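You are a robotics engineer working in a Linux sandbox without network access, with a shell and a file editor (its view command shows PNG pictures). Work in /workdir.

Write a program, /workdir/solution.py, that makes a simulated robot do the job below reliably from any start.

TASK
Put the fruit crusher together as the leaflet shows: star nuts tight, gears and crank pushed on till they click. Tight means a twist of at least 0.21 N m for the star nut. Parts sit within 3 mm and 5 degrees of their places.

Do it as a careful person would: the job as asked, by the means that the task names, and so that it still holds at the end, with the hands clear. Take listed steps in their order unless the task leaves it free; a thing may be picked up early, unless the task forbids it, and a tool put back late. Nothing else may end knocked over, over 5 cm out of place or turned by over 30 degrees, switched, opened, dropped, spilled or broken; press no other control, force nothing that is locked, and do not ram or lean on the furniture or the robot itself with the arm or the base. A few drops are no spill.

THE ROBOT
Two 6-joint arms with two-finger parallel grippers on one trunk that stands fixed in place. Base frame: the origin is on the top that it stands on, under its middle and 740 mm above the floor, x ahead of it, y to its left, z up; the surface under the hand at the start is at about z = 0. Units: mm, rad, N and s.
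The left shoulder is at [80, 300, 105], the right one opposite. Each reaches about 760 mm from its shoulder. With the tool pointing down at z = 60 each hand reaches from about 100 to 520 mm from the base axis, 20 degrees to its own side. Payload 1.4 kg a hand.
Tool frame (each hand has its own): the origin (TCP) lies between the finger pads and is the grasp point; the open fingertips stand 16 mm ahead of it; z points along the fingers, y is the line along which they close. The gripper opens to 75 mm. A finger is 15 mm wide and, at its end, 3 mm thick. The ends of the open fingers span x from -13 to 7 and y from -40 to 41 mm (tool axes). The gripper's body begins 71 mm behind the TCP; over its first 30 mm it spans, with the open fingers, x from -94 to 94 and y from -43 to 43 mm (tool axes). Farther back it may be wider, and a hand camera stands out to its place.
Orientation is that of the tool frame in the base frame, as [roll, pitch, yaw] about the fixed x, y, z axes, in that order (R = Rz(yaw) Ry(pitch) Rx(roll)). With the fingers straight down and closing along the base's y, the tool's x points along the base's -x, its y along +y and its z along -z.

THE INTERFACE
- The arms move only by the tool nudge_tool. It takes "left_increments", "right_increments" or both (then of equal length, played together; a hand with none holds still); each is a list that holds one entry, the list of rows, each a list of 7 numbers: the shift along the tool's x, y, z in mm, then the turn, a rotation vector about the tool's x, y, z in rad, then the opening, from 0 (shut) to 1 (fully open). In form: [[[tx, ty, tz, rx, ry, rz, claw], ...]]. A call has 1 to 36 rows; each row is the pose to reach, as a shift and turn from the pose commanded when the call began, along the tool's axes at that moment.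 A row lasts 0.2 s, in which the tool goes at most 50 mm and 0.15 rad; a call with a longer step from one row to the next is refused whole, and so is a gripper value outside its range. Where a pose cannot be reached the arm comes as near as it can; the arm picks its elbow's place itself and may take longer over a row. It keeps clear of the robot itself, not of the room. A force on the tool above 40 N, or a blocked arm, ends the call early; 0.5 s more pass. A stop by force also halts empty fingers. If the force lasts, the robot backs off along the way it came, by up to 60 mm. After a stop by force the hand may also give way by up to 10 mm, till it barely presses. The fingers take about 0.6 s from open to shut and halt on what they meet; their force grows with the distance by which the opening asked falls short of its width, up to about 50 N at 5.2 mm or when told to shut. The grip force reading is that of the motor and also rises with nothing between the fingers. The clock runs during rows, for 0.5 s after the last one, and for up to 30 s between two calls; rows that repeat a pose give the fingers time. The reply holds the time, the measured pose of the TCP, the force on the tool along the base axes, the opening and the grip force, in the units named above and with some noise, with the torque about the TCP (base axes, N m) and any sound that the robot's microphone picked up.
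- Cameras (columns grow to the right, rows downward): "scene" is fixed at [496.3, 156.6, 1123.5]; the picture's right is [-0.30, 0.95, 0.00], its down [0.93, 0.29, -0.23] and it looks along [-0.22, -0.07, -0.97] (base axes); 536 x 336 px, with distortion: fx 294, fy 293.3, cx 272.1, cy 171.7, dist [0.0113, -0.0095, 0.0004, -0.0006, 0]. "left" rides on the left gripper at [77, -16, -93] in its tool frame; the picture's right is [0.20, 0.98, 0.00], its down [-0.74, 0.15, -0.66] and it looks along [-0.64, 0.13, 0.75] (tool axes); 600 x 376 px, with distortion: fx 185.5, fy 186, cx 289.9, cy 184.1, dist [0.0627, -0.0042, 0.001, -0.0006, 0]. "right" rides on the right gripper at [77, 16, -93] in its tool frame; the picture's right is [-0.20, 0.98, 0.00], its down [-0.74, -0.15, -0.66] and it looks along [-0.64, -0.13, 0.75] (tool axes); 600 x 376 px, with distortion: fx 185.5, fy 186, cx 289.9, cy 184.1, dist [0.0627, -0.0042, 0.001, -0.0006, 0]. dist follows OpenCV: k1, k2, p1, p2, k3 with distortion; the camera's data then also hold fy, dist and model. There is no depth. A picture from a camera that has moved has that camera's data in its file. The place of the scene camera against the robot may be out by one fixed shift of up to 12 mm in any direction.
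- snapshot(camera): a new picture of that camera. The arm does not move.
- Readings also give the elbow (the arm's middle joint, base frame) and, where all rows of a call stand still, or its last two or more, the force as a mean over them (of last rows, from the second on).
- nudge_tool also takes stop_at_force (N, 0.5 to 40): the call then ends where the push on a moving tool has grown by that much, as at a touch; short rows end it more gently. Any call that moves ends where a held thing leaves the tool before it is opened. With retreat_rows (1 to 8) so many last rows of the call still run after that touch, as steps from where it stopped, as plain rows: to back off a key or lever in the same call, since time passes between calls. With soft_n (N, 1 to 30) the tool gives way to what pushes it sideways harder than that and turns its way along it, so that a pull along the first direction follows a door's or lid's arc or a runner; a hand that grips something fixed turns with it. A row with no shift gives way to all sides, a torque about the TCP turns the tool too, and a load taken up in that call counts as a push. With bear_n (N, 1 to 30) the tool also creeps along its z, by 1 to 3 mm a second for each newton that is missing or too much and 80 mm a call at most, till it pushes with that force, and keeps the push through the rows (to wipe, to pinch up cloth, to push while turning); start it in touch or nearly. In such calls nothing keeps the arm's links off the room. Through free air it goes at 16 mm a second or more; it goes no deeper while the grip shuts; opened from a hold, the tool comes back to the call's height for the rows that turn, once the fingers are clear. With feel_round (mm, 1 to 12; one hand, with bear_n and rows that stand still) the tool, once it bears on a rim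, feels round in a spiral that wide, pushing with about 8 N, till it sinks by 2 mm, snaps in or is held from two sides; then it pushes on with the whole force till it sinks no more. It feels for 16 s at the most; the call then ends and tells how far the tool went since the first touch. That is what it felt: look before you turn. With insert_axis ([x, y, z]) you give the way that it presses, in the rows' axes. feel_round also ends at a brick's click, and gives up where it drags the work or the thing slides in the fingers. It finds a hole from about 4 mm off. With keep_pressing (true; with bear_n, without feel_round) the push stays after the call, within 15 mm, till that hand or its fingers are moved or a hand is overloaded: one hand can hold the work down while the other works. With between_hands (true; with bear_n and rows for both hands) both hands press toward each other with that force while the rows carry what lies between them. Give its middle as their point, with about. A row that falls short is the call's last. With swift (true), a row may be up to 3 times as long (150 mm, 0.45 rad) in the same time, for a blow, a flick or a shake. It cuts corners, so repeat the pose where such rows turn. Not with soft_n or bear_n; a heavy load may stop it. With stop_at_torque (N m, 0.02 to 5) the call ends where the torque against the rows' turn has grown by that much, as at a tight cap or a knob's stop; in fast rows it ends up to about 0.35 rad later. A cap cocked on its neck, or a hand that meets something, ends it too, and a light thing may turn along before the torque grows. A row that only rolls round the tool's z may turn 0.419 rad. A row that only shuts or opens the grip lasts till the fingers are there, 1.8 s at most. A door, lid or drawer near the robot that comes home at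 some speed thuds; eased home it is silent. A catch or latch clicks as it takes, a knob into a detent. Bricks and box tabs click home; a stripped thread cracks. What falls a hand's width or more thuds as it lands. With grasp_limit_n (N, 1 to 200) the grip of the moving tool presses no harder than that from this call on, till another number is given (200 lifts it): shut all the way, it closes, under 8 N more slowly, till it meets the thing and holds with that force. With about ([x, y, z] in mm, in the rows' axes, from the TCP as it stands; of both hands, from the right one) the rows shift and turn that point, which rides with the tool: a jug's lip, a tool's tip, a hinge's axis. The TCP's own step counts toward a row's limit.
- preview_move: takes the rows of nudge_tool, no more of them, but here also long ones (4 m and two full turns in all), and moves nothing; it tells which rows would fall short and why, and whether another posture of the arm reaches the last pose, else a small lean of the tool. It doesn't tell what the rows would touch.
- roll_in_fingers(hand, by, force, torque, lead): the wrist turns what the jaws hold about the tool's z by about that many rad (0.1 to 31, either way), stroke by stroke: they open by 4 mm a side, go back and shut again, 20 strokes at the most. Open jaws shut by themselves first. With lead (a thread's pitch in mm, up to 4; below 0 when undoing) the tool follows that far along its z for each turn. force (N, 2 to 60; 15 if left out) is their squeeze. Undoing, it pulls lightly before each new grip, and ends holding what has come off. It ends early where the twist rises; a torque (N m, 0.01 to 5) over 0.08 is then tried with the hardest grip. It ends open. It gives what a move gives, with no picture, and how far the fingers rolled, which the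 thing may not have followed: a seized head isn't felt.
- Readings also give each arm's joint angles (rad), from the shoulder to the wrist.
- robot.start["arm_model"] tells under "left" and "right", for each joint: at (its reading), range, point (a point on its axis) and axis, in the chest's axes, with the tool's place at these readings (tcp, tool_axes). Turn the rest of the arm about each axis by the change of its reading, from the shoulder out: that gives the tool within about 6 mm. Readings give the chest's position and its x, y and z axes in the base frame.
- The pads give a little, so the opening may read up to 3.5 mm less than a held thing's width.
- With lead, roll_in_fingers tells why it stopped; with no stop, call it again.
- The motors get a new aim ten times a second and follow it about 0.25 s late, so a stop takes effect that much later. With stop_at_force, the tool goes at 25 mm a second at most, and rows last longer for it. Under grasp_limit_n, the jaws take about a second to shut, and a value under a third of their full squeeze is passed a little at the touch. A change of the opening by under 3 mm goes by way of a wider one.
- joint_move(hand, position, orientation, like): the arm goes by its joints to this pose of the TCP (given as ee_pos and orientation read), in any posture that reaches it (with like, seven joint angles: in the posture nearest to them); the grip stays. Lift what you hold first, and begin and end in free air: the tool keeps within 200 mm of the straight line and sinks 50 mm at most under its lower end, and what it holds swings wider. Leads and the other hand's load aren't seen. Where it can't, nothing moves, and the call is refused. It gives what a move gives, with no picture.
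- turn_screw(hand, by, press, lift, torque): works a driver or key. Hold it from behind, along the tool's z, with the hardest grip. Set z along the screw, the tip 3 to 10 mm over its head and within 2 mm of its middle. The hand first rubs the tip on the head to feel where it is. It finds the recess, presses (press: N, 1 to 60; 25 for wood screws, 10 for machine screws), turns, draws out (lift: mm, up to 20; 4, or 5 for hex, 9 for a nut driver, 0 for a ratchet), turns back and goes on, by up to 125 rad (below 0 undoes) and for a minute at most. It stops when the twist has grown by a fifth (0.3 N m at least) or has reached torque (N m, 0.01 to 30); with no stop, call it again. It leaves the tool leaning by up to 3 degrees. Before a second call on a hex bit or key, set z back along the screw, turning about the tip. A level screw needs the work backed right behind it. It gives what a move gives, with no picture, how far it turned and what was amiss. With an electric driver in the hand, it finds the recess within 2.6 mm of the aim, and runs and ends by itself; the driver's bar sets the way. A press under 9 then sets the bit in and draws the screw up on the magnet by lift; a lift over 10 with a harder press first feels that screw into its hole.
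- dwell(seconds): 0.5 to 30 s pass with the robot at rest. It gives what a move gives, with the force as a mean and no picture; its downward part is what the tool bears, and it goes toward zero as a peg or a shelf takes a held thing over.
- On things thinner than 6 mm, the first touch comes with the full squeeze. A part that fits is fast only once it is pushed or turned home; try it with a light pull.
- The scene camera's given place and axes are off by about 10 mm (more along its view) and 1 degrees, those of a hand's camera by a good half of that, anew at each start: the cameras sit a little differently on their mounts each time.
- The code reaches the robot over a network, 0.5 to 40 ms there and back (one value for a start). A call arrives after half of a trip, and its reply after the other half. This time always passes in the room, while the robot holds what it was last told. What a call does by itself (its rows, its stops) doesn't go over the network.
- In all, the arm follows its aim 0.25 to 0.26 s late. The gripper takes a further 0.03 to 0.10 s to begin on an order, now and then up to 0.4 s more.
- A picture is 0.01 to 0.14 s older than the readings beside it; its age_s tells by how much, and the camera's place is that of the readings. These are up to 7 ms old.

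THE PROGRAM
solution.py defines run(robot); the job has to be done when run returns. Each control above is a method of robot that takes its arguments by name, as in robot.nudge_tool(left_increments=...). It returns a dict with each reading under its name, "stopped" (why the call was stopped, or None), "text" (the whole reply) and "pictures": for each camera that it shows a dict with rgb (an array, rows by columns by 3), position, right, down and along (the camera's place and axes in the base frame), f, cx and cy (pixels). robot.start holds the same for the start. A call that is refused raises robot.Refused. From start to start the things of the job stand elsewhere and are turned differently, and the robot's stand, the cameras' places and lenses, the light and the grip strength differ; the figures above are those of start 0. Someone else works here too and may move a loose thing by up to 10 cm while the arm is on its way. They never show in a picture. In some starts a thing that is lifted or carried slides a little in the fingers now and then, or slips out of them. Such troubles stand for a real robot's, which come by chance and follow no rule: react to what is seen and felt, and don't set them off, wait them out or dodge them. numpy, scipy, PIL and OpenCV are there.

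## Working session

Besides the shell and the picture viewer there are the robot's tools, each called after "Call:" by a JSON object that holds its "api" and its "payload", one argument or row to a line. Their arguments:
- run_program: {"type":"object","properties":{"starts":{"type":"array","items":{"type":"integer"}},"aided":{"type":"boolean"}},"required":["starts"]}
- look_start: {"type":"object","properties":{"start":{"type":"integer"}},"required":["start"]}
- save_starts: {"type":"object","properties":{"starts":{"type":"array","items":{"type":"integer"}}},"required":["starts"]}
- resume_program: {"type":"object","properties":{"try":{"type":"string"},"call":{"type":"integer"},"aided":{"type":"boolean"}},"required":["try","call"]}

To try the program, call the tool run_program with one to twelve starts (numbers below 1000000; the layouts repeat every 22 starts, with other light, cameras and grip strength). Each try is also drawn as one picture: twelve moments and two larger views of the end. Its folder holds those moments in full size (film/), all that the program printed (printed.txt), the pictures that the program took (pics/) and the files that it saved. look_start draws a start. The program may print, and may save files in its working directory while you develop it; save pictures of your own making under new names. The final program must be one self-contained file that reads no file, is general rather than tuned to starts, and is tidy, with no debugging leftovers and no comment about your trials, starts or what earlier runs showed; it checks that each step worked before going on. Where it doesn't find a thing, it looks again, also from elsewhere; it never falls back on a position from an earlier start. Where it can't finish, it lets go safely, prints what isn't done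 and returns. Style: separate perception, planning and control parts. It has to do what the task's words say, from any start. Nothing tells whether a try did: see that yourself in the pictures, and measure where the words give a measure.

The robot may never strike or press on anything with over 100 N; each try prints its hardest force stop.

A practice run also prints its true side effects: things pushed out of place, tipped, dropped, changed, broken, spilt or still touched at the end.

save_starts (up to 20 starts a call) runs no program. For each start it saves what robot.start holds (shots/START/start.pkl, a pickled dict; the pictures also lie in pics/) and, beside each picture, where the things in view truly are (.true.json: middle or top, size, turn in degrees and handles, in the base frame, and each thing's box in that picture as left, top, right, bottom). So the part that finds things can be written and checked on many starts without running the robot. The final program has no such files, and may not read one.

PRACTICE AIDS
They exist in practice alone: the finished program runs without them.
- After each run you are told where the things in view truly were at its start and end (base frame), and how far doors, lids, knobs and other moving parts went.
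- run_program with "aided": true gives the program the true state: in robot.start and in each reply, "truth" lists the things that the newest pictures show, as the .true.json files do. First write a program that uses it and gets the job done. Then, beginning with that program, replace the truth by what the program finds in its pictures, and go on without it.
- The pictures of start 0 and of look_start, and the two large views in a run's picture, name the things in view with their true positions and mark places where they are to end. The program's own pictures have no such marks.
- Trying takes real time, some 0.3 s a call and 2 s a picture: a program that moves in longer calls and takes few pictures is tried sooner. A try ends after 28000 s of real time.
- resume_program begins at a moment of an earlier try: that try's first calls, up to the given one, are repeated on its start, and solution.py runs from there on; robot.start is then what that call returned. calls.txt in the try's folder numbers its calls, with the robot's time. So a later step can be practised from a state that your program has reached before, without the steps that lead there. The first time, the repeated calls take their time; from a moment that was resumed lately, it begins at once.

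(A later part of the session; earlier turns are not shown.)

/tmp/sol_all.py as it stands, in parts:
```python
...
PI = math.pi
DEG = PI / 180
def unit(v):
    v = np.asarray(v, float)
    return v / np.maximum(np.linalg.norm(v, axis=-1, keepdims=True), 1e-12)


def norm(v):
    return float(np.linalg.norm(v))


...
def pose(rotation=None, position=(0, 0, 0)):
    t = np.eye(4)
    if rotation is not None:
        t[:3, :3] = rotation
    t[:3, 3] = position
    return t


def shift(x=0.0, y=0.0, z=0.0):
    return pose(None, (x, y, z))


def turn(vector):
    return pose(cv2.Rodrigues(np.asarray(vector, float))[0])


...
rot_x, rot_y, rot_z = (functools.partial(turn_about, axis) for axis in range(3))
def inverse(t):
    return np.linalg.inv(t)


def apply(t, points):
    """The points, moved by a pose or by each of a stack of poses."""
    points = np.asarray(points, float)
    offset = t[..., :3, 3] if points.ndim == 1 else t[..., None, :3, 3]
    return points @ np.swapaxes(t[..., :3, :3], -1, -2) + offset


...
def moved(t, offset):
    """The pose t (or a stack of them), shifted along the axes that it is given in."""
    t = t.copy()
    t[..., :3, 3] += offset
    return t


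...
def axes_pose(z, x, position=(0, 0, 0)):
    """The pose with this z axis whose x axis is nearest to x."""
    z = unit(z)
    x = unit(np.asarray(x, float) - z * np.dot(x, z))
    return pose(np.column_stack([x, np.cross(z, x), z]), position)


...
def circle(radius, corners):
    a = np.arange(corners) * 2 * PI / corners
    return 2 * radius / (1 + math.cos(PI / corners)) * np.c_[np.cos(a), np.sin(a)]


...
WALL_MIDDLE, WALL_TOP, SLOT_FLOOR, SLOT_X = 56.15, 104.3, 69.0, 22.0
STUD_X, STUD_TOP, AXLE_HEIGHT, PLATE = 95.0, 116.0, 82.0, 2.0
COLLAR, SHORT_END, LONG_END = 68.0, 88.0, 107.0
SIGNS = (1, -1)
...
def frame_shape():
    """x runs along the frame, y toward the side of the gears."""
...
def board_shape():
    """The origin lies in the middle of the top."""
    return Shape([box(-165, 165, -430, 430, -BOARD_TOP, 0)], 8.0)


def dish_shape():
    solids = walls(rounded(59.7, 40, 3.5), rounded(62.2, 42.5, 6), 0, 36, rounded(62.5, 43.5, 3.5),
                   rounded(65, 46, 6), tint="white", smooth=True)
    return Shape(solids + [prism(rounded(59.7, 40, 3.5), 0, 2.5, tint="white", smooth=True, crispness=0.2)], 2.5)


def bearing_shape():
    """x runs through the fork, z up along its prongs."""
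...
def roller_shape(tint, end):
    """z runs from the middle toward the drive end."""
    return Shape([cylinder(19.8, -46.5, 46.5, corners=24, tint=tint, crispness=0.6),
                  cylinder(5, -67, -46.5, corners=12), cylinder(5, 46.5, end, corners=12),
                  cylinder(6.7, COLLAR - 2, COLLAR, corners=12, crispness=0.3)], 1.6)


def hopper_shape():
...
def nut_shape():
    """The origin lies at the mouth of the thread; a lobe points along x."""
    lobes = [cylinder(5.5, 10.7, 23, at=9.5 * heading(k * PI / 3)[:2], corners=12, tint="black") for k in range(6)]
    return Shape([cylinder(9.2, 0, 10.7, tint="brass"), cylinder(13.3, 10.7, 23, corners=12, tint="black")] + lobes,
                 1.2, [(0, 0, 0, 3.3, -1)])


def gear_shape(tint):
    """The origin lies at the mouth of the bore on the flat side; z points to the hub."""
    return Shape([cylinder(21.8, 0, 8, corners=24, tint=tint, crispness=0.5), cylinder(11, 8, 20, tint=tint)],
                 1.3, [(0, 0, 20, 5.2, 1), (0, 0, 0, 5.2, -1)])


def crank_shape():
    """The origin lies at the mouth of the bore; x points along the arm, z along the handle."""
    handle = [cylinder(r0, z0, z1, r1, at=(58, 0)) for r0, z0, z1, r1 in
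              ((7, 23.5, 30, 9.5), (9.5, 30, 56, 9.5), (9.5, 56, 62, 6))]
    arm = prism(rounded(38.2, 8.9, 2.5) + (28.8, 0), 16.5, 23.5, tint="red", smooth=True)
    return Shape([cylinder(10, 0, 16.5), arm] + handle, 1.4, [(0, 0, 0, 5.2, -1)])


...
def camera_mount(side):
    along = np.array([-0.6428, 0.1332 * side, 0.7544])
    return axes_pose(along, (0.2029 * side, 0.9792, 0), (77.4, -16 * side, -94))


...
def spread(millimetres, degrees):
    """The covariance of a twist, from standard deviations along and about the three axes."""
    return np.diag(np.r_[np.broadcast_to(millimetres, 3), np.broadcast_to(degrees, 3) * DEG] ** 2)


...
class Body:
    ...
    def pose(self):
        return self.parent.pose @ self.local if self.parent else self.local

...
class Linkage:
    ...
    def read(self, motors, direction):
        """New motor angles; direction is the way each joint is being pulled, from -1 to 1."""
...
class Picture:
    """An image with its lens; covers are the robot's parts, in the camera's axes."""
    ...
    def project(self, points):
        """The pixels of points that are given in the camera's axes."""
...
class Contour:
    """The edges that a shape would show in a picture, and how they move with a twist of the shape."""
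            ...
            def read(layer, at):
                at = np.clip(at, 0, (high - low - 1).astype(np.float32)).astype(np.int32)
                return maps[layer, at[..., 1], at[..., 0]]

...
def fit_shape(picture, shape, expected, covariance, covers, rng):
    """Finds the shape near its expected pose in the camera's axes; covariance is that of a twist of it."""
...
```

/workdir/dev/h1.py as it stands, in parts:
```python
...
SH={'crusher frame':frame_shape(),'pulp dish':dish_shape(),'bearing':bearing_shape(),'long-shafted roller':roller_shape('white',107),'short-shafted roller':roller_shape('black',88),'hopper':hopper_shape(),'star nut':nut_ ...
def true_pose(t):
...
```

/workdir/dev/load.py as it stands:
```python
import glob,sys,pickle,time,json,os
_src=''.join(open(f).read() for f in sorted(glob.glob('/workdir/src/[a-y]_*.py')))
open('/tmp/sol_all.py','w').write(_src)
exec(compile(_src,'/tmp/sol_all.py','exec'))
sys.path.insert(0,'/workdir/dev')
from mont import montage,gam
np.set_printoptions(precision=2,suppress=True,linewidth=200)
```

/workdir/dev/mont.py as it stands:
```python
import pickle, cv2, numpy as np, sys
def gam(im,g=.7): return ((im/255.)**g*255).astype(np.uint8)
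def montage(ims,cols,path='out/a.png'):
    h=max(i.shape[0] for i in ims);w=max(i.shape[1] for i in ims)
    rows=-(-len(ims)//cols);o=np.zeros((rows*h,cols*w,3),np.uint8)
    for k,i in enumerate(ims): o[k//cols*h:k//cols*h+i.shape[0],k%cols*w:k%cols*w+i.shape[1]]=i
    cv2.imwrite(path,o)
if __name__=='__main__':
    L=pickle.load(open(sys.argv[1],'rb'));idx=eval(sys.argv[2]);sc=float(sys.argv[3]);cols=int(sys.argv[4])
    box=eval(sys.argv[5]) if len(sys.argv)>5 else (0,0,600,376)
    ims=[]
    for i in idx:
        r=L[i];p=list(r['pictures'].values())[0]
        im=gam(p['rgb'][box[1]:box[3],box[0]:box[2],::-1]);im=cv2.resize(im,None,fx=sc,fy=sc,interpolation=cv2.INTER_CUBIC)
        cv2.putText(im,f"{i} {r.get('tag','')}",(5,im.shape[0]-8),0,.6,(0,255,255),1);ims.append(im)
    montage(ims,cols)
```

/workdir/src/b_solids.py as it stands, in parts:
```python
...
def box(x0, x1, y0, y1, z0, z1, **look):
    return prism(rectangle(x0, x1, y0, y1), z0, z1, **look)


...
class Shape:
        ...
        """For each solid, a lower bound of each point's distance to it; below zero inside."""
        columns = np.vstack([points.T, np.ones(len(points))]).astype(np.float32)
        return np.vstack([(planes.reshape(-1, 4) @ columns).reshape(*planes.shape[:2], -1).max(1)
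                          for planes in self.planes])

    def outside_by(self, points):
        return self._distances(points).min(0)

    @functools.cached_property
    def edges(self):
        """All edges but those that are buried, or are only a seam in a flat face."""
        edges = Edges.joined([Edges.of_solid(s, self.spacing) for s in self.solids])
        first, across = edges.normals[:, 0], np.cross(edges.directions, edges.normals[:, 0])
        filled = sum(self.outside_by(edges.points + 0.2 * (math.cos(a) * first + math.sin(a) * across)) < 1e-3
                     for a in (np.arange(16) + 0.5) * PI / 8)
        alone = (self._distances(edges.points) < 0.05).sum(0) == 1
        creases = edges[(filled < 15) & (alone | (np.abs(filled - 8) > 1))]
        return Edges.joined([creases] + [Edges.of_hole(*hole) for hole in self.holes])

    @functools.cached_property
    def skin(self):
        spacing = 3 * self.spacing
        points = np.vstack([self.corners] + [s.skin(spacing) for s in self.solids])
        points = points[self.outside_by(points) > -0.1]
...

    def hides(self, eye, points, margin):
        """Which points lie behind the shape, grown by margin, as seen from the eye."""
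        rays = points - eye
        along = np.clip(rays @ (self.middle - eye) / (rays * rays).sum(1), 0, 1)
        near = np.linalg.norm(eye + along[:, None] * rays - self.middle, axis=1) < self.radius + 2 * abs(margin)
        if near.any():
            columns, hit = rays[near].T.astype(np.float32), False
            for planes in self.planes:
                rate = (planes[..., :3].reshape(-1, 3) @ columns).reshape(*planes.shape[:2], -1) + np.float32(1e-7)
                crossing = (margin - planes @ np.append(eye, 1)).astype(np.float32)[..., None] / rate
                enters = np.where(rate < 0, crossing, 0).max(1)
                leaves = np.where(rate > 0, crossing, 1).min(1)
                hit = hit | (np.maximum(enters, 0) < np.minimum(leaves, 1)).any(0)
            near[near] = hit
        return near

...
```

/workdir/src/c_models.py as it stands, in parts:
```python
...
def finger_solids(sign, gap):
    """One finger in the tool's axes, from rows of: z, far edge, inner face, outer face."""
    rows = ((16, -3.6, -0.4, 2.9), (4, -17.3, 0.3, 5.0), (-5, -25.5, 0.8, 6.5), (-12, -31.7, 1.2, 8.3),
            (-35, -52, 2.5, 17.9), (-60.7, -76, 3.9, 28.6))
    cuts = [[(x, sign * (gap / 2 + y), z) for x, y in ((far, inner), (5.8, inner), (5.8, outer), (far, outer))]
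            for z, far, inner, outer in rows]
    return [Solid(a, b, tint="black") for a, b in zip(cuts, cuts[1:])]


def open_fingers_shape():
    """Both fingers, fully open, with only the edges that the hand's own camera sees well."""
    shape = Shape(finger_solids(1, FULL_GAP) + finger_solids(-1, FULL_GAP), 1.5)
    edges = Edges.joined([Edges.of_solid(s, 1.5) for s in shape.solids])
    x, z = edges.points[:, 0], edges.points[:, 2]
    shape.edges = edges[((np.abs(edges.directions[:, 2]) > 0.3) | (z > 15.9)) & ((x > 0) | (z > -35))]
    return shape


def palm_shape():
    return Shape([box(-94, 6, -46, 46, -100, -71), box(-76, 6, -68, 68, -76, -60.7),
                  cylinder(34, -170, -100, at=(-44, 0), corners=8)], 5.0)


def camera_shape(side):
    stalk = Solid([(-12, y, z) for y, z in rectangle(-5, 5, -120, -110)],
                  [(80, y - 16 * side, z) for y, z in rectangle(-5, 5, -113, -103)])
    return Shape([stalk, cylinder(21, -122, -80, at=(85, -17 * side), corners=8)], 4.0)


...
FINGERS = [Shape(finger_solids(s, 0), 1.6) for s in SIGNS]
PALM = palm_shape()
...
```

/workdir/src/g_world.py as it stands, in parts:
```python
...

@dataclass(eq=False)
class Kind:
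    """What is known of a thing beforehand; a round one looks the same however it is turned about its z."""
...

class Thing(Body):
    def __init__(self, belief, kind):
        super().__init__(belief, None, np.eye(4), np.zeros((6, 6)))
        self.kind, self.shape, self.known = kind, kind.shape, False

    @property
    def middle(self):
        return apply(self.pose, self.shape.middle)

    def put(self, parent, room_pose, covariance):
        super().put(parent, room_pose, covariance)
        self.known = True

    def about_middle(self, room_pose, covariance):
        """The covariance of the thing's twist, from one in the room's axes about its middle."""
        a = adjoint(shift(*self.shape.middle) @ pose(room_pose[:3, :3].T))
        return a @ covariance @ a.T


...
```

View /workdir/runs/008_start12/film.png

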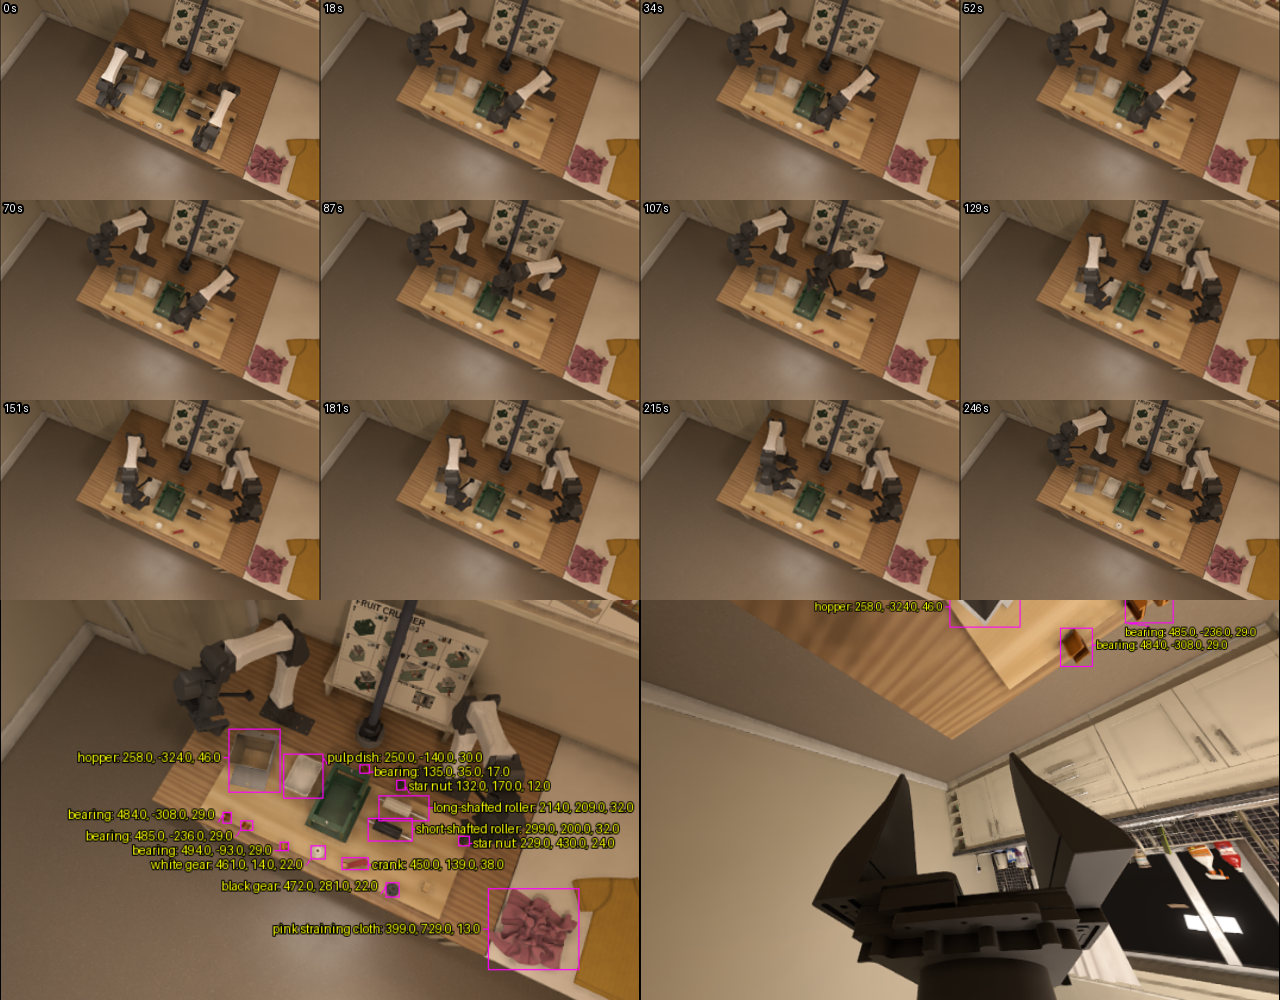

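```bash
cd /workdir; cd dev; export OMP_NUM_THREADS=1 OPENBLAS_NUM_THREADS=1; python - <<'E'
import json,numpy as np
for s in range(20):
    T=json.load(open(f'../shots/{s}/pics/000_scene.true.json'))['things']
    o=[]
    for t in T:
        n=t['name']
        if n in('crusher board','pink straining cloth') or 'roller' in n or 'leaf' in n or 'size' not in t: continue
        k={'pulp dish':'D','bearing':'b','hopper':'H','white gear':'W','black gear':'K','crank':'C','star nut':'n','crusher frame':'F'}.get(n)
        if k: o.append(f"{k}{t['centre'][0]:.0f},{t['centre'][1]:.0f}"+(f"/{t['tilt']}" if t['tilt'] not in(0,14) else '')+(f"y{t['yaw']:.0f}" if k in 'DH' else ''))
    print(s,' '.join(o))
E
```

```text
0 D250,-140y90 b347,-113 b429,-25 b450,-72 b434,63 H249,-334y-36 W502,171/31 K336,445 C459,420 n211,461/3 n437,123 F290,10
1 D197,-200y-99 b455,-139 b433,27 b454,-329 b522,86 H283,-410y-110 W158,203/30 K503,144/30 C367,318 n211,369 n271,302 F290,-40
2 D250,-40y90 b525,55/90 b468,-293 b469,-133 b149,2 H264,-275y-121 W375,-48 K501,210/34 C467,448 n357,468 n132,511 F290,110
3 D250,-90y90 b478,-103 b481,-314 b147,-28/90 b471,183 H304,-298y174 W460,84 K399,320 C407,172 n371,451 n216,576/180 F290,60
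4 D250,-190y90 b375,-239 b513,-183 b454,-82 b136,-13 H347,-436y-154 W502,95/31 K356,350 C473,310 n379,121 n363,279 F290,-40
5 D250,-140y90 b458,-20 b491,-373 b483,-163 b410,-163 H301,-384y-11 W502,149/32 K515,317/18 C364,204 n474,259 n228,422 F290,10
6 D250,-40y90 b460,-165 b349,4 b524,-46/90 b468,-243 H309,-216y2 W376,310 C446,304 n466,522 n353,572/94 F290,110
7 D190,-192y90 b353,-217 b481,-344 b472,-2 b518,203 H292,-383y-155 W138,217 K493,-67 C434,294 n432,436 n373,275 F290,10
8 D250,-140y90 b511,-234 b432,34 b525,-306 b473,-315 H265,-321y76 W420,245 K492,275 C405,322 n295,401 n205,430 F290,10
9 D250,-90y90 b374,-104 b461,123 b513,100 b461,-36 H409,-343y53 W488,332 K515,215/18 C383,204 n300,365 n223,463 F290,60
10 D199,-206y-86 b490,-413 b282,-438 b404,-436 b515,-342 H280,-340y90 W502,141/32 K462,-4 C192,303 n314,369 n249,412/3 F290,-40
11 D250,-40y90 b413,-198 b528,32/90 b346,-25 b463,-251 H294,-256y-179 W501,232/33 K138,462 C419,392 n512,355 n200,549 F290,110
12 D250,-140y90 b485,-236 b494,-93 b484,-308 b135,35 H258,-324y103 W461,14 K472,281 C450,139 n229,430 n132,170 F290,10
13 D250,-40y90 b325,-284 b429,-53 b367,-87 b437,37 H280,-190y90 W489,108 K403,270 C318,506 n480,213 n166,440 F290,110
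14 D250,-40y90 b511,-18 b382,-27 b142,7/90 b488,-277 H348,-281y-172 W369,435 K484,157 C121,478/88 n360,315 n438,392 F290,110
15 D317,-144y-79 b519,-72 b483,-284 b514,-204 b455,45 H296,-352y22 W386,162 K486,223 C206,472/88 n333,415 n471,334 F290,10
16 D290,-220y150 b519,-207 b442,-107 b519,-77/90 b479,-375 H328,-435y-82 W359,359 K509,233/22 C290,321 n477,59 n375,208 F290,-40
17 D329,-133y85 b472,-82 b202,-171 b480,-292 b525,-232/90 H271,-350y132 W511,125/21 K447,100 C434,189 n386,270 F290,10
18 D250,-40y90 b520,-111 b513,-57 b479,-138 b418,-151 H262,-238y-45 W445,196 K462,51 C479,357 n507,514/69 n98,441/180 F290,110
19 D193,-141y77 b349,-128 b458,-159 b398,-123 b533,208/90 H247,-383y6 W459,295 K494,401 C140,213 n377,435 n358,250 F290,10
```

```bash
cd /workdir; sed -n 150,200p solution.py; cd dev; export OMP_NUM_THREADS=1 OPENBLAS_NUM_THREADS=1; python - <<'E'
from load import *
np.set_printoptions(precision=0)
L,FR,st=pickle.load(open('/workdir/runs/008_start13/log.pkl','rb'))
q0=None
for h,tag,c,r in FR[:46]:
    q=np.array(r[h+'_joint angles'])[[0,1,3,4,5,6]]
    if q0 is None:q0=c
    print(h[0],str(tag)[:22].ljust(22),(c-q0)*1e3,(c-q)*1e3)
E
```

```text
        go([q0],'first');go([q0]*3,'wait');go([q0]*10,'wait')
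        t1=time.time()
        for k in list(range(1,9))+list(range(7,-9,-1))+list(range(-7,1)): go([q0+.005*k*DV],'ramp')
        print('ramp',time.time()-t1)
        for sg in (DV,-DV):
            for hold in (1,2):
                go([q0+.03*sg]*2,'off')
                go([q0+sg*amp*(-1)**(k+1) for k,amp in enumerate((.025,.02,.016,.012,.009,.006,.003,0)) for _ in range(hold)],'dither')
        for sg in (DV,-DV):
            for n in (1,2,6):
                go([q0+.04*sg]*3,'off');go([q0+.04*sg*(1-(k+1)/n) for k in range(n)],('come',n));go([q0]*3,'wait')
        print(h,'friction',time.time()-t0,a.r['clock'])
        M=cam_mount(h);n=0
        while n<14:
            q=np.array([rng.uniform(.2,1.3),rng.uniform(-.3,1.),rng.uniform(.7,2.2),rng.uniform(0,1.45),rng.uniform(.8,2.3),rng.uniform(-1.9,1.9)])
            T=fk(h,q);C=T@M;c=C[:3,:3].T@(F+[0,0,15]-C[:3,3])
            if not(170<c[2]<300 and abs(c[0]/c[2])<.6 and -.62<c[1]/c[2]<-.25) or clear(h,q,B)<30: continue
            if not a.goto(q,B): continue
            n+=1;t1=time.time();snap(h,('view',n));t2=time.time()
            if n<=3:
                for sg in (DV,-DV):
                    go([q+.03*sg]*3+[q]*2,'back');snap(h,('back',n,sg[0]))
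        print(h,'views',time.time()-t0,a.r['clock'],t2-t1)
        a.goto(park[h],B)
    print(a.r['text'])
    pickle.dump((LOG,FR,robot.start),open('log.pkl','wb'))
l first                  [0. 0. 0. 0. 0. 0.] [11. -7.  3. -1. -5. 15.]
l wait                   [0. 0. 0. 0. 0. 0.] [11. -7.  3. -1. -5. 15.]
l wait                   [0. 0. 0. 0. 0. 0.] [11. -7.  3. -1. -5. 15.]
l ramp                   [ 5.  5. -5.  5.  5.  5.] [14. -2. -2.  6. -0. 18.]
l ramp                   [ 10.  10. -10.  10.  10.  10.] [10.  0. -2.  4.  3. 18.]
l ramp                   [ 15.  15. -15.  15.  15.  15.] [12.  5. -7.  7. 10. 12.]
l ramp                   [ 20.  20. -20.  20.  20.  20.] [ 8.  5. -6.  2.  5.  9.]
l ramp                   [ 25.  25. -25.  25.  25.  25.] [ 10.  10. -11.   9.  10.   8.]
l ramp                   [ 30.  30. -30.  30.  30.  30.] [ 8.  6. -6.  3. 11. 13.]
l ramp                   [ 35.  35. -35.  35.  35.  35.] [ 11.  11. -11.   8.  13.  10.]
l ramp                   [ 40.  40. -40.  40.  40.  40.] [ 7.  9. -7.  6. 11.  8.]
l ramp                   [ 35.  35. -35.  35.  35.  35.] [ 6.  2.  0. -1.  7.  3.]
l ramp                   [ 30.  30. -30.  30.  30.  30.] [ 2. -3.  5. -6.  2. -2.]
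l ramp                   [ 25.  25. -25.  25.  25.  25.] [-1. -6. 10. -9. -3. -7.]
l ramp                   [ 20.  20. -20.  20.  20.  20.] [ -4. -13.  13. -12.  -6.  -5.]
l ramp                   [ 15.  15. -15.  15.  15.  15.] [ -6. -16.  11. -10.  -7.  -5.]
l ramp                   [ 10.  10. -10.  10.  10.  10.] [ -4. -16.   9. -10.  -9. -10.]
l ramp                   [ 5.  5. -5.  5.  5.  5.] [ -7. -10.   2.  -3.  -7. -10.]
l ramp                   [0. 0. 0. 0. 0. 0.] [ -8. -15.   7.  -8. -12. -11.]
l ramp                   [-5. -5.  5. -5. -5. -5.] [ -3. -13.   6.  -4.  -5.  -6.]
l ramp                   [-10. -10.  10. -10. -10. -10.] [ -4. -18.  11. -11. -10.  -7.]
l ramp                   [-15. -15.  15. -15. -15. -15.] [ -6. -15.   8.  -4. -10.  -5.]
l ramp                   [-20. -20.  20. -20. -20. -20.] [ -7. -20.  13.  -9. -15.  -7.]
l ramp                   [-25. -25.  25. -25. -25. -25.] [ -4. -14.   6.  -5.  -9.  -5.]
l ramp                   [-30. -30.  30. -30. -30. -30.] [ -5. -19.  12. -10. -12.  -8.]
l ramp                   [-35. -35.  35. -35. -35. -35.] [ -3. -15.  10.  -8.  -7.  -6.]
l ramp                   [-40. -40.  40. -40. -40. -40.] [ -8. -13.  10.  -9. -12.  -8.]
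l ramp                   [-35. -35.  35. -35. -35. -35.] [-3. -8.  3. -4. -7. -4.]
l ramp                   [-30. -30.  30. -30. -30. -30.] [-2. -2. -9.  6. -2.  1.]
l ramp                   [-25. -25.  25. -25. -25. -25.] [  1.   3. -12.   6.   3.   6.]
l ramp                   [-20. -20.  20. -20. -20. -20.] [  5.   8. -17.  11.   8.   4.]
l ramp                   [-15. -15.  15. -15. -15. -15.] [  5.   8. -11.   7.  13.   9.]
l ramp                   [-10. -10.  10. -10. -10. -10.] [  3.  11. -15.  10.   8.   5.]
l ramp                   [-5. -5.  5. -5. -5. -5.] [ 2.  9. -7.  5.  2.  3.]
l ramp                   [0. 0. 0. 0. 0. 0.] [  2.  14. -12.  10.   7.   4.]
l off                    [ 30.  30. -30.  30.  30.  30.] [  2.   9. -11.   8.   4.   8.]
l dither                 [0. 0. 0. 0. 0. 0.] [-3. -8.  7. -1. -3.  1.]
l off                    [ 30.  30. -30.  30.  30.  30.] [ 1.  9. -6.  3.  1.  5.]
l dither                 [0. 0. 0. 0. 0. 0.] [ 0. -1.  0. -4.  0.  4.]
l off                    [-30. -30.  30. -30. -30. -30.] [ -4. -10.   5.  -8. -11.  -5.]
l dither                 [0. 0. 0. 0. 0. 0.] [ 0.  2. -4. -1. -3.  3.]
l off                    [-30. -30.  30. -30. -30. -30.] [ -4. -14.   2.  -1.  -7. -10.]
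l dither                 [0. 0. 0. 0. 0. 0.] [-3.  2. -7.  4.  0. -1.]
l off                    [ 40.  40. -40.  40.  40.  40.] [  5.  19. -28.  20.   9.   4.]
l ('come', 1)            [0. 0. 0. 0. 0. 0.] [ -7. -19.  14. -10.  -8. -10.]
l wait                   [0. 0. 0. 0. 0. 0.] [ -7. -19.  14. -10.  -8. -10.]
```

```bash
cd /workdir; python - <<'E'
s=open('src/c_models.py').read()
s=s.replace("(-35, -52, 2.5, 17.9), (-60.7, -76, 3.9, 28.6))","(-35, -52, 2.5, 17.9), (-60.7, -76, 3.9, 28.6), (-71, -76, 3.9, 28.6))")
s=s.replace('''    shape.edges = edges[((np.abs(edges.directions[:, 2]) > 0.3) | (z > 15.9)) & ((x > 0) | (z > -35))]''','''    shape.edges = edges[((np.abs(edges.directions[:, 2]) > 0.3) | (z > 15.9)) & (z > np.where(x > 0, -60, -35))]''')
s=s.replace('''box(-94, 6, -46, 46, -100, -71), box(-76, 6, -68, 68, -76, -60.7),''','''box(-94, 6, -46, 46, -100, -71), box(-76, 6, -40, 40, -71, -66),''')
open('src/c_models.py','w').write(s)
s=open('src/b_solids.py').read()
old=s[s.index('    @functools.cached_property\n    def skin'):s.index('    def hides')]
new='''    @functools.cache
    def skin(self, spacing):
        """Points all over the outside, about that far apart."""
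        points = np.vstack([self.corners] + [s.skin(spacing) for s in self.solids])
        points = points[self.outside_by(points) > -0.1]
        return points[np.unique(np.floor(points / (0.7 * spacing)), axis=0, return_index=True)[1]]

'''
s=s.replace(old,new)
open('src/b_solids.py','w').write(s)
E
cd dev; export OMP_NUM_THREADS=1 OPENBLAS_NUM_THREADS=1; cat > t3.py <<'E'
# look at the block, crank, hopper, dish models against pictures (005 survey)
from t1 import *
L=pickle.load(open('/workdir/runs/005_start12/log.pkl','rb'))
L=L[0] if isinstance(L,tuple) else L
print(len(L),[(i,r.get('tag'),list(r['pictures'])[0][0]) for i,r in enumerate(L)])
for sh,sp in((FINGERS[0],5),(FINGERS[0],18),(PALM,12),(PALM,22),(camera_shape(1),10),(camera_shape(1),20)): print(len(sh.skin(sp)))
E
python t3.py
```

```text
76 [(0, 'scene', 's'), (1, ('gap', 0.7), 'l'), (2, ('gap', 0.4), 'l'), (3, ('gap', 0.2), 'l'), (4, ('gap', 0), 'l'), (5, ('gap', 1.0), 'l'), (6, ('frame', 0, 89), 'l'), (7, ('frame', 90, 60), 'l'), (8, ('frame', 90, 35), 'l'), (9, ('frame', 135, 45), 'l'), (10, ('frame', 180, 55), 'l'), (11, ('frame', 90, 15), 'l'), (12, ('frame', 120, 25), 'l'), (13, ('long-shafted roller', 0, 89), 'l'), (14, ('long-shafted roller', 90, 35), 'l'), (15, ('short-shafted roller', 0, 89), 'l'), (16, ('short-shafted roller', 90, 35), 'l'), (17, ('short-shafted roller', 0, 89), 'l'), (18, ('short-shafted roller', 180, 55), 'l'), (19, ('short-shafted roller', 150, 55), 'l'), (20, ('black gear0', 0, 89), 'l'), (21, ('black gear0', 180, 55), 'l'), (22, ('black gear0', 90, 50), 'l'), (23, ('black gear0', -90, 50), 'l'), (24, ('black gear0', 135, 30), 'l'), (25, ('black gear0', -135, 30), 'l'), (26, ('white gear0', 0, 89), 'l'), (27, ('white gear0', 180, 55), 'l'), (28, ('white gear0', 90, 50), 'l'),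 (29, ('star nut0', 0, 89), 'l'), (30, ('star nut0', 180, 55), 'l'), (31, ('star nut0', 90, 50), 'l'), (32, ('star nut0', -90, 50), 'l'), (33, ('star nut0', 135, 30), 'l'), (34, ('crank', 0, 89), 'l'), (35, ('crank', 180, 50), 'l'), (36, ('crank', 90, 45), 'l'), (37, ('crank', -90, 45), 'l'), (38, ('crank', 135, 30), 'l'), (39, ('crank', -135, 30), 'l'), (40, ('gap', 0.7), 'r'), (41, ('gap', 0.4), 'r'), (42, ('gap', 0.2), 'r'), (43, ('gap', 0), 'r'), (44, ('gap', 1.0), 'r'), (45, ('frame', 0, 89), 'r'), (46, ('frame', -90, 60), 'r'), (47, ('frame', -90, 35), 'r'), (48, ('frame', -135, 45), 'r'), (49, ('frame', 180, 55), 'r'), (50, ('dish', 0, 89), 'r'), (51, ('dish', -90, 50), 'r'), (52, ('dish', 180, 55), 'r'), (53, ('dish', -135, 40), 'r'), (54, ('hopper', 90, 55), 'r'), (55, ('hopper', 135, 45), 'r'), (56, ('bearing0', 180, 55), 'r'), (57, ('bearing0', 90, 50), 'r'), (58, ('bearing0', -90, 50), 'r'), (59, ('bearing0', 135, 30), 'r'), (60, ('bearing0', -135, 30), 'r'), (61, ('bearing1', 0, 89), 'r'), (62, ('bearing1', 180, 55), 'r'), (63, ('bearing1', 90, 50), 'r'), (64, ('bearing1', -90, 50), 'r'), (65, ('bearing1', 135, 30), 'r'), (66, ('bearing1', -135, 30), 'r'), (67, ('bearing2', 0, 89), 'r'), (68, ('bearing2', 180, 55), 'r'), (69, ('bearing2', 90, 50), 'r'), (70, ('bearing2', -90, 50), 'r'), (71, ('hand', -1.8), 'r'), (72, ('hand', -0.9), 'r'), (73, ('hand', 0), 'r'), (74, ('hand', 0.9), 'r'), (75, ('hand', 1.57), 'r')]
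985
87
534
163
174
54
```

```bash
cd /workdir/dev; export OMP_NUM_THREADS=1 OPENBLAS_NUM_THREADS=1; cat > t3.py <<'E'
from t1 import *
L=pickle.load(open('/workdir/runs/005_start12/log.pkl','rb'))
class Cam:
    def __init__(s,p): s.pose=pose(np.c_[p['right'],p['down'],p['along']],p['position'])
def pic_of(i):
    h,p=list(L[i]['pictures'].items())[0];pic=Picture(p,Cam(p));pic.board_colour=np.median(pic.image[:150,150:450].reshape(-1,3),0);pic.rgb=p['rgb']
    pic.covers=[(f,inverse(camera_mount(SIDES[h]))@shift(y=s*37.5)) for f,s in zip(FINGERS,SIGNS)];return pic
def crop(pic,shape,placed,sc=4,size=(110,80),lines=True):
    c=pic.project(apply(placed,shape.middle));x0,y0=int(np.clip(c[0]-size[0]/2,0,600-size[0])),int(np.clip(c[1]-size[1]/2,0,376-size[1]))
    im=cv2.resize(gam(pic.rgb[y0:y0+size[1],x0:x0+size[0],::-1]),None,fx=sc,fy=sc,interpolation=cv2.INTER_CUBIC)
    if lines:
        for p in Contour(pic,shape,placed,pic.covers,3000).pixels: cv2.circle(im,(int((p[0]-x0+.5)*sc),int((p[1]-y0+.5)*sc)),0,(255,255,0),-1)
    return im
if __name__=='__main__':
  ims=[];rng=np.random.default_rng(0)
  for name,idx,size,sc in (('crank',(34,35,36,37,38,39),(140,100),3),):
    for i in idx:
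        pic=pic_of(i);t=[t for t in L[i]['truth'] if t['name']==name][0];sh=SH[name]
        sg=max((fit_shape(pic,sh,inverse(pic.pose)@true_pose(t),spread(8,4),pic.covers,rng) for _ in range(4)),key=lambda s:s.score)
        print(i,sg.edges,sg.tint);ims.append(crop(pic,sh,sg.placed,sc,size))
  for name,idx,size,sc in (('pulp dish',(50,51,53),(210,150),2),('hopper',(54,55,51),(280,200),1.5)):
    for i in idx:
        pic=pic_of(i);t=[t for t in L[i]['truth'] if t['name']==name][0];sh=SH[name]
        sg=max((fit_shape(pic,sh,inverse(pic.pose)@true_pose(t),spread(8,3),pic.covers,rng) for _ in range(4)),key=lambda s:s.score)
        print(i,sg.edges,sg.tint);ims.append(crop(pic,sh,sg.placed,sc,size))
  montage(ims,3,'/workdir/out/a.png')
E
python t3.py
```

```text
34 0.6788789077475326 0.8382848254198713
35 0.6135503720948505 0.7478921554677637
36 0.5067107106412697 0.6908702346385902
37 0.6634651952147405 0.5997845783753668
38 0.6136607872210876 0.6379665833389574
39 0.25684540038247 0.00025549445983523525
50 0.8175248465065535 0.7932235045241347
51 0.6442398445620097 0.45074946379953984
53 0.7014067956907353 0.4365710905281371
54 0.594435390624577 0.3250713297331487
55 0.6079978100556526 0.38646278309963833
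51 0.0 0.0
```

View /workdir/out/a.png

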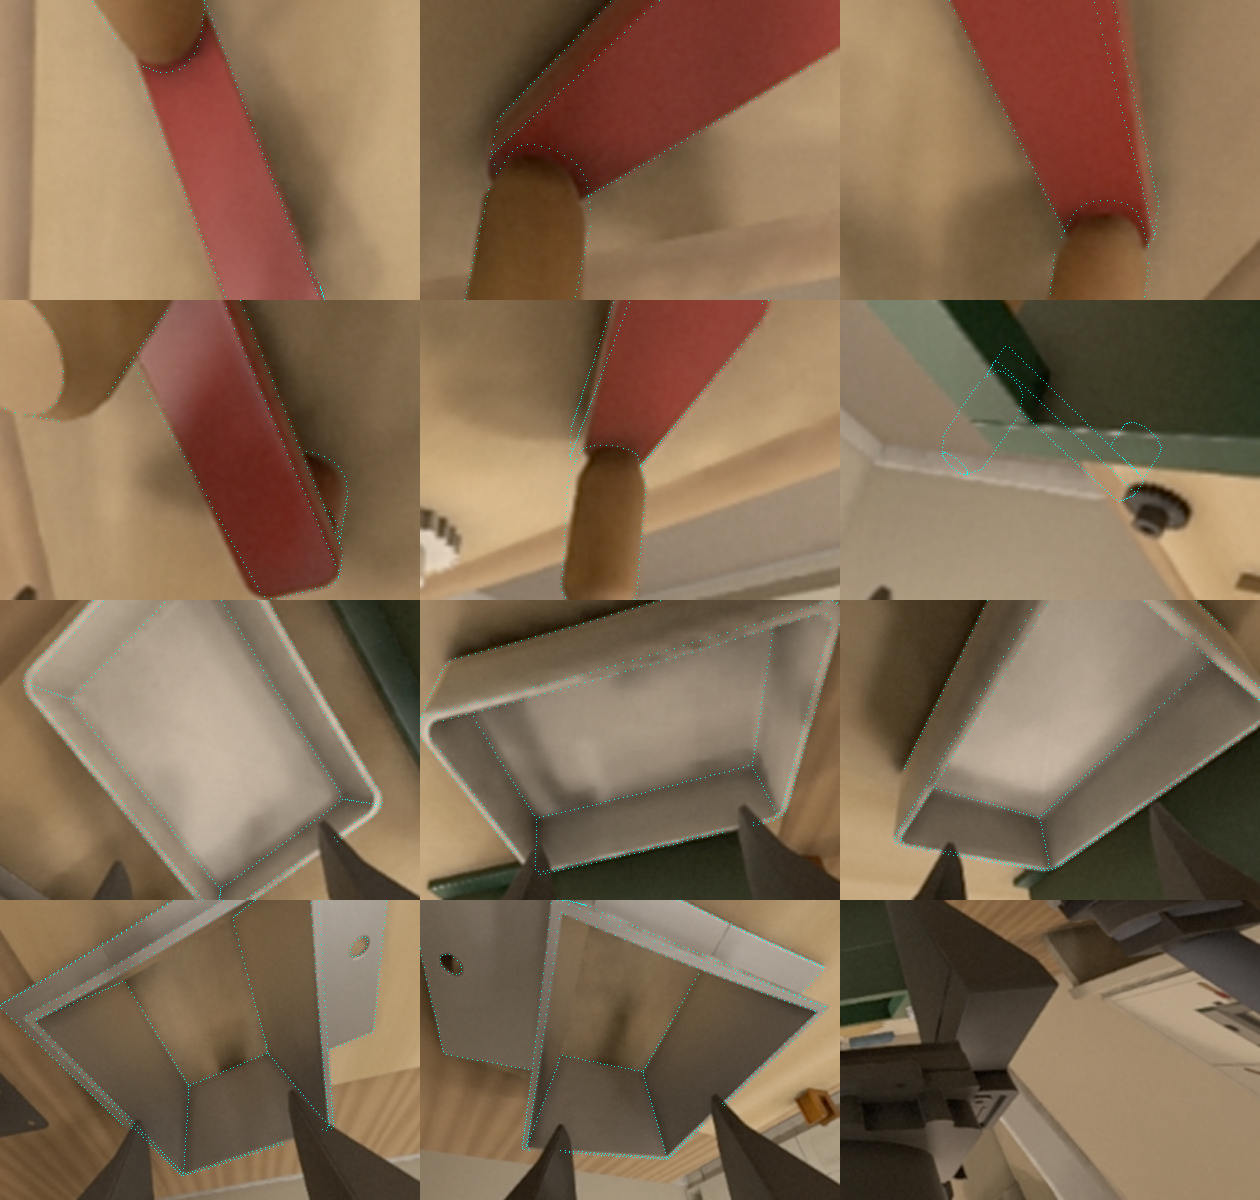

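```bash
cd /workdir; python - <<'E'
s=open('src/g_world.py').read()
old=s[s.index('@dataclass(eq=False)\nclass Kind'):s.index('class Thing')]
s=s.replace(old,'')
open('src/g_world.py','w').write(s)
E
mv src/d_kinematics.py src/e_kinematics.py; mv src/e_belief.py src/f_belief.py; mv src/f_pictures.py src/h_pictures.py; mv src/h_eyes.py src/i_eyes.py
cat > src/d_kinds.py <<'E'
# ======================================================================
# The kinds of parts: how each may lie, and how it may be held
# ======================================================================

PAD = np.array([(5.8, 0, 16), (-3.6, 0, 16), (-17.3, 0, 4), (-31.7, 0, -12), (5.8, 0, -12)])
PAD_MIDDLE = np.array([-4, 0, 5])


@dataclass
class Grip:
    """The tool's pose in a part's axes; only some grips are fit for mounting the part."""
    tool: np.ndarray
    width: float
    cost: float
    mounts: bool


def grid(xs, ys, zs):
    return np.stack(np.meshgrid(xs, ys, zs, indexing="ij"), -1).reshape(-1, 3).astype(float)


def pinches(patch, across, width, down, degrees, fences=(), mounts=True, cost=0.0):
    """Grips that close along across and cover the patch as well as the fences allow.

    The fingers come along down, turned about across by each of the degrees. A fence (n, d) keeps them at n.p >= d.
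    """
    middle, offsets = patch.mean(0), grid(np.arange(-18, 6), 0, np.arange(-6, 19))
    grips = []
    for sign, angle in itertools.product(SIGNS, degrees):
        axes = turn(unit(across) * angle * DEG) @ axes_pose(down, np.cross(sign * np.asarray(across), down))
        x, _, z = np.moveaxis((patch - middle) @ axes[:3, :3] + offsets[:, None], -1, 0)
        inside = np.min([5.8 - x, 16 - z, 0.66 * (x + 3.6) + 0.75 * (16 - z), z + 12], axis=0)
        misses = 1 - np.clip(inside / 2.5, 0, 1).mean(1) + 0.004 * np.linalg.norm(offsets - PAD_MIDDLE, axis=1)
        corners = middle + (PAD - offsets[:, None]) @ axes[:3, :3].T
        for normal, least in fences:
            misses[(corners @ normal).min(1) < least] = 9
        best = misses.argmin()
        if misses[best] < 0.7:
            grips.append(Grip(moved(axes, middle) @ shift(*-offsets[best]), width, cost + 4 * misses[best], mounts))
    return grips


def wall_pinches(rim, outward, slope, depth, places):
    """Grips on a thin wall that leans outward by slope, at places along its rim."""
    along, down = np.cross(Z, outward), -unit(Z + math.tan(slope) * outward)
    patch = rim + grid((-6, 0, 6), np.linspace(2, depth, 4), 0)[:, :2] @ np.array([along, down])
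    return [grip for place in places
            for grip in pinches(patch + place * along, np.cross(down, along), 2.5, down, range(-30, 31, 15),
                                [(-down, -down @ rim - depth - 5)], cost=abs(place) / 60)]


@dataclass(eq=False)
class Kind:
    """What is known of a thing beforehand. The first of its rests is the one that it is put down in."""
    name: str
    shape: Shape
    tint: str = None
    symmetry: int = 1
    rests: tuple = (np.eye(4),)
    grips: list = ()
    weight: float = 0.3
    teeter: float = 0.0

    @property
    def round(self):
        return self.symmetry > 12

    @property
    def symmetries(self):
        return rot_z(np.arange(self.symmetry) * 2 * PI / self.symmetry)

    def standing(self, rotation, x, y, z):
        """The pose with this rotation in which the thing's middle is over x, y and its foot at z."""
        middle, foot = apply(rotation, self.shape.middle), apply(rotation, self.shape.corners)[:, 2].min()
        return moved(rotation, (x - middle[0], y - middle[1], z - foot))


def steps(first, last):
    return np.arange(first, last + 1, 7.5)


def bearing_kind():
    faces, flanges = grid(0, (-8, 8), (16, 21, 26, 31)), grid((-7.5, 7.5), 0, (8, 14, 20, 26))
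    grips = (pinches(faces, X, 17.2, -Z, steps(-45, 45), [(Z, 4)])
             + pinches(grid(0, (-8, 8), (8, 14, 20, 26)), X, 17.2, -Z, steps(-90, -30), [(Z, 3), (Y, -10.5)], cost=0.3)
             + pinches(flanges, Y, 26.2, -Z, steps(30, 90), [(Z, 3), (X, -6.3)], mounts=False))
    return Kind("bearing", bearing_shape(), "brass", 2, (np.eye(4), rot_y(PI / 2), rot_x(PI / 2), rot_x(PI)),
                grips, 0.6, 14 * DEG)


def roller_kind(tint, end):
    grips = [grip for depth in (2.5, 5.5)
             for grip in pinches(grid(0, (-depth, depth), (-2, 3, 8)), X, 39.6, -Y, range(-45, 46, 15),
                                 [(Y, -depth - 5)], cost=1.5 / depth)]
    return Kind(tint + " roller", roller_shape(tint, end), tint, 36, (rot_x(PI / 2),), grips, 2.0)


def nut_kind():
    flats, lobes = grid((-4.75, 4.75), 0, (13, 16, 19, 22)), grid(0, (-2, 2), (13, 16, 19, 22))
    grips = (pinches(flats, Y, 27.5, -Z, steps(-45, 45), [(Z, 4)])
             + pinches(lobes, X, 30, -Z, steps(-90, -30), [(Z, 2.5), (Y, -11)], mounts=False)
             + pinches(lobes, X, 30, -Z, steps(-150, -90), [(-Z, -20.5), (Y, -11)], mounts=False))
    return Kind("star nut", nut_shape(), "black", 6, (np.eye(4), rot_x(92 * DEG), rot_x(69 * DEG), rot_x(PI)),
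                grips, 0.3, 20 * DEG)


def gear_kind(tint):
    grips = pinches(grid(0, (-2, 2), (11, 13, 15, 17, 19)), X, 22, -Z, steps(0, 60), [(Z, 9.3)])
    return Kind(tint + " gear", gear_shape(tint), tint, 24, (np.eye(4), rot_x(PI)), grips, 0.2)


def crank_kind():
    grips = pinches(grid((-2, 2), 0, (7, 10, 13, 16)), Y, 20, -Z, steps(0, 75), [(Z, 2.5)])
    for sign in SIGNS:
        grips += pinches(grid(58, (-2, 2), (36, 42, 48, 54)), X, 19, -Z, sign * steps(30, 90),
                         [(Z, 26), (-sign * Y, -7.3)], mounts=False)
    return Kind("crank", crank_shape(), "red", 1, (rot_y(14 * DEG), rot_x(PI / 2), rot_x(-PI / 2)),
                grips, 0.5, 14 * DEG)


BOARD = Kind("board", board_shape())
FRAME = Kind("frame", frame_shape(), "green", 2)
DISH = Kind("pulp dish", dish_shape(), "white", 2, weight=0.8,
            grips=wall_pinches(np.array([63.7, 0, 36]), X, 4.5 * DEG, 9, (-15, 0, 15)))
HOPPER = Kind("hopper", hopper_shape(), "grey", 2, weight=2.5,
              grips=wall_pinches(np.array([55, 0, 68]), X, 16.9 * DEG, 19, (0,))
              + wall_pinches(np.array([0, 67, 68]), Y, 18.6 * DEG, 19, (0,)))
BEARING, NUT, CRANK = bearing_kind(), nut_kind(), crank_kind()
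WHITE_ROLLER, BLACK_ROLLER = roller_kind("white", LONG_END), roller_kind("black", SHORT_END)
WHITE_GEAR, BLACK_GEAR = gear_kind("white"), gear_kind("black")


@dataclass(eq=False)
class Seat:
    """Where a part belongs, in the frame's axes; it gets there from travel away, along -outward."""
    name: str
    kind: Kind
    local: np.ndarray
    outward: np.ndarray
    travel: float
    part: object = None


def leaflet():
    """The seats, in the leaflet's order."""
    level = rot_x(-PI / 2)
    seats = [Seat("pulp dish", DISH, shift(z=7), Z, WALL_TOP - 7)]
    seats += [Seat("bearing", BEARING, shift(x * SLOT_X, y * WALL_MIDDLE, SLOT_FLOOR) @ rot_z(PI / 2),
                   Z, WALL_TOP - SLOT_FLOOR) for y in SIGNS for x in SIGNS]
    seats += [Seat(kind.name, kind, shift(x * SLOT_X, 0, AXLE_HEIGHT) @ level, Z, 26)
              for x, kind in ((1, WHITE_ROLLER), (-1, BLACK_ROLLER))]
    seats += [Seat("hopper", HOPPER, shift(z=WALL_TOP), Z, STUD_TOP - WALL_TOP)]
    seats += [Seat("star nut", NUT, shift(x * STUD_X, 0, WALL_TOP + PLATE), Z, STUD_TOP - WALL_TOP - PLATE)
              for x in (-1, 1)]
    seats += [Seat(kind.name, kind, shift(x * SLOT_X, COLLAR, AXLE_HEIGHT) @ level, Y, end - COLLAR)
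              for x, kind, end in ((1, WHITE_GEAR, LONG_END), (-1, BLACK_GEAR, SHORT_END))]
    return seats + [Seat("crank", CRANK, shift(SLOT_X, COLLAR + 20, AXLE_HEIGHT) @ level @ rot_z(PI / 2),
                         Y, LONG_END - COLLAR - 20)]
E
cd dev; export OMP_NUM_THREADS=1 OPENBLAS_NUM_THREADS=1; python - <<'E'
import time;t=time.time()
from load import *
print(time.time()-t)
for k in (DISH,HOPPER,BEARING,NUT,CRANK,WHITE_ROLLER,WHITE_GEAR):
    print(k.name,len(k.grips),np.round([g.cost for g in k.grips],1).tolist())
for g in WHITE_GEAR.grips[::2]: print(g.tool[:3,2],g.tool[:3,0],g.tool[:3,3])
E
```

```text
0.815171480178833
pulp dish 30 [1.7, 1.4, 0.8, 0.6, 0.3, 0.3, 0.6, 0.8, 1.4, 1.7, 1.5, 1.1, 0.5, 0.4, 0.0, 0.0, 0.4, 0.5, 1.1, 1.5, 1.7, 1.4, 0.8, 0.6, 0.3, 0.3, 0.6, 0.8, 1.4, 1.7]
hopper 20 [0.8, 0.6, 0.4, 0.5, 0.5, 0.5, 0.5, 0.4, 0.6, 0.8, 0.8, 0.6, 0.4, 0.5, 0.5, 0.5, 0.5, 0.4, 0.6, 0.8]
bearing 55 [0.7, 0.9, 1.0, 0.9, 0.7, 0.5, 0.3, 0.5, 0.6, 0.6, 0.6, 0.6, 0.6, 0.6, 0.6, 0.6, 0.6, 0.6, 0.5, 0.3, 0.5, 0.7, 0.9, 1.0, 0.9, 0.7, 1.6, 2.1, 2.3, 2.4, 2.5, 2.1, 2.4, 2.4, 2.4, 2.9, 2.8, 2.5, 2.2, 2.4, 2.4, 2.1, 2.4, 2.6, 2.6, 2.7, 2.5, 2.1, 2.1, 2.2, 2.2, 2.1, 2.2, 2.1, 2.1]
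star nut 53 [0.1, 0.1, 0.1, 0.2, 0.1, 0.0, 0.0, 0.0, 0.0, 0.0, 0.0, 0.0, 0.0, 0.0, 0.0, 0.0, 0.0, 0.0, 0.0, 0.0, 0.0, 0.1, 0.2, 0.1, 0.1, 0.1, 0.0, 0.0, 0.0, 0.0, 0.0, 0.0, 0.0, 0.0, 1.1, 2.8, 1.7, 0.5, 0.2, 0.1, 0.1, 0.1, 1.8, 1.6, 2.1, 2.7, 2.5, 2.5, 2.4, 2.2, 2.0, 2.0, 1.6]
crank 57 [0.0, 0.1, 0.1, 0.0, 0.0, 0.0, 0.0, 0.2, 0.5, 1.2, 0.0, 0.1, 0.1, 0.2, 0.3, 0.4, 0.6, 0.4, 0.3, 0.2, 0.2, 1.9, 2.2, 2.4, 2.6, 2.3, 2.2, 2.1, 2.5, 2.7, 2.1, 0.7, 0.0, 0.0, 0.2, 0.7, 0.9, 1.4, 1.5, 2.1, 0.7, 0.0, 0.0, 0.2, 0.7, 0.9, 1.4, 1.5, 1.9, 2.2, 2.4, 2.6, 2.3, 2.2, 2.1, 2.5, 2.7]
white roller 28 [2.1, 2.0, 1.5, 1.0, 0.9, 0.6, 0.6, 0.6, 0.6, 0.9, 1.0, 1.5, 2.0, 2.1, 1.4, 1.3, 1.0, 0.7, 0.8, 0.3, 0.3, 0.3, 0.3, 0.8, 0.7, 1.0, 1.3, 1.4]
white gear 18 [0.6, 0.6, 0.6, 0.7, 0.6, 0.5, 0.6, 0.8, 2.0, 0.6, 0.6, 1.0, 1.0, 1.3, 1.4, 1.4, 1.4, 1.4]
[ 0.  0. -1.] [0. 1. 0.] [ 0.  1. 26.]
[ 0.    0.26 -0.97] [0.   0.97 0.26] [ 0.   -1.88 25.88]
[ 0.    0.5  -0.87] [0.   0.87 0.5 ] [ 0.   -2.4  25.16]
[ 0.    0.71 -0.71] [0.   0.71 0.71] [ 0.   15.56 24.9 ]
[ 0.    0.87 -0.5 ] [0.   0.5  0.87] [ 0.    8.13 31.09]
[ 0.    0.13 -0.99] [ 0.   -0.99 -0.13] [ 0.   -0.44 26.04]
[ 0.    0.38 -0.92] [ 0.   -0.92 -0.38] [ 0.   -3.67 26.47]
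[ 0.    0.61 -0.79] [ 0.   -0.79 -0.61] [ 0.   -7.12 25.92]
[ 0.    0.79 -0.61] [ 0.   -0.61 -0.79] [ 0.   -6.9  24.08]
```

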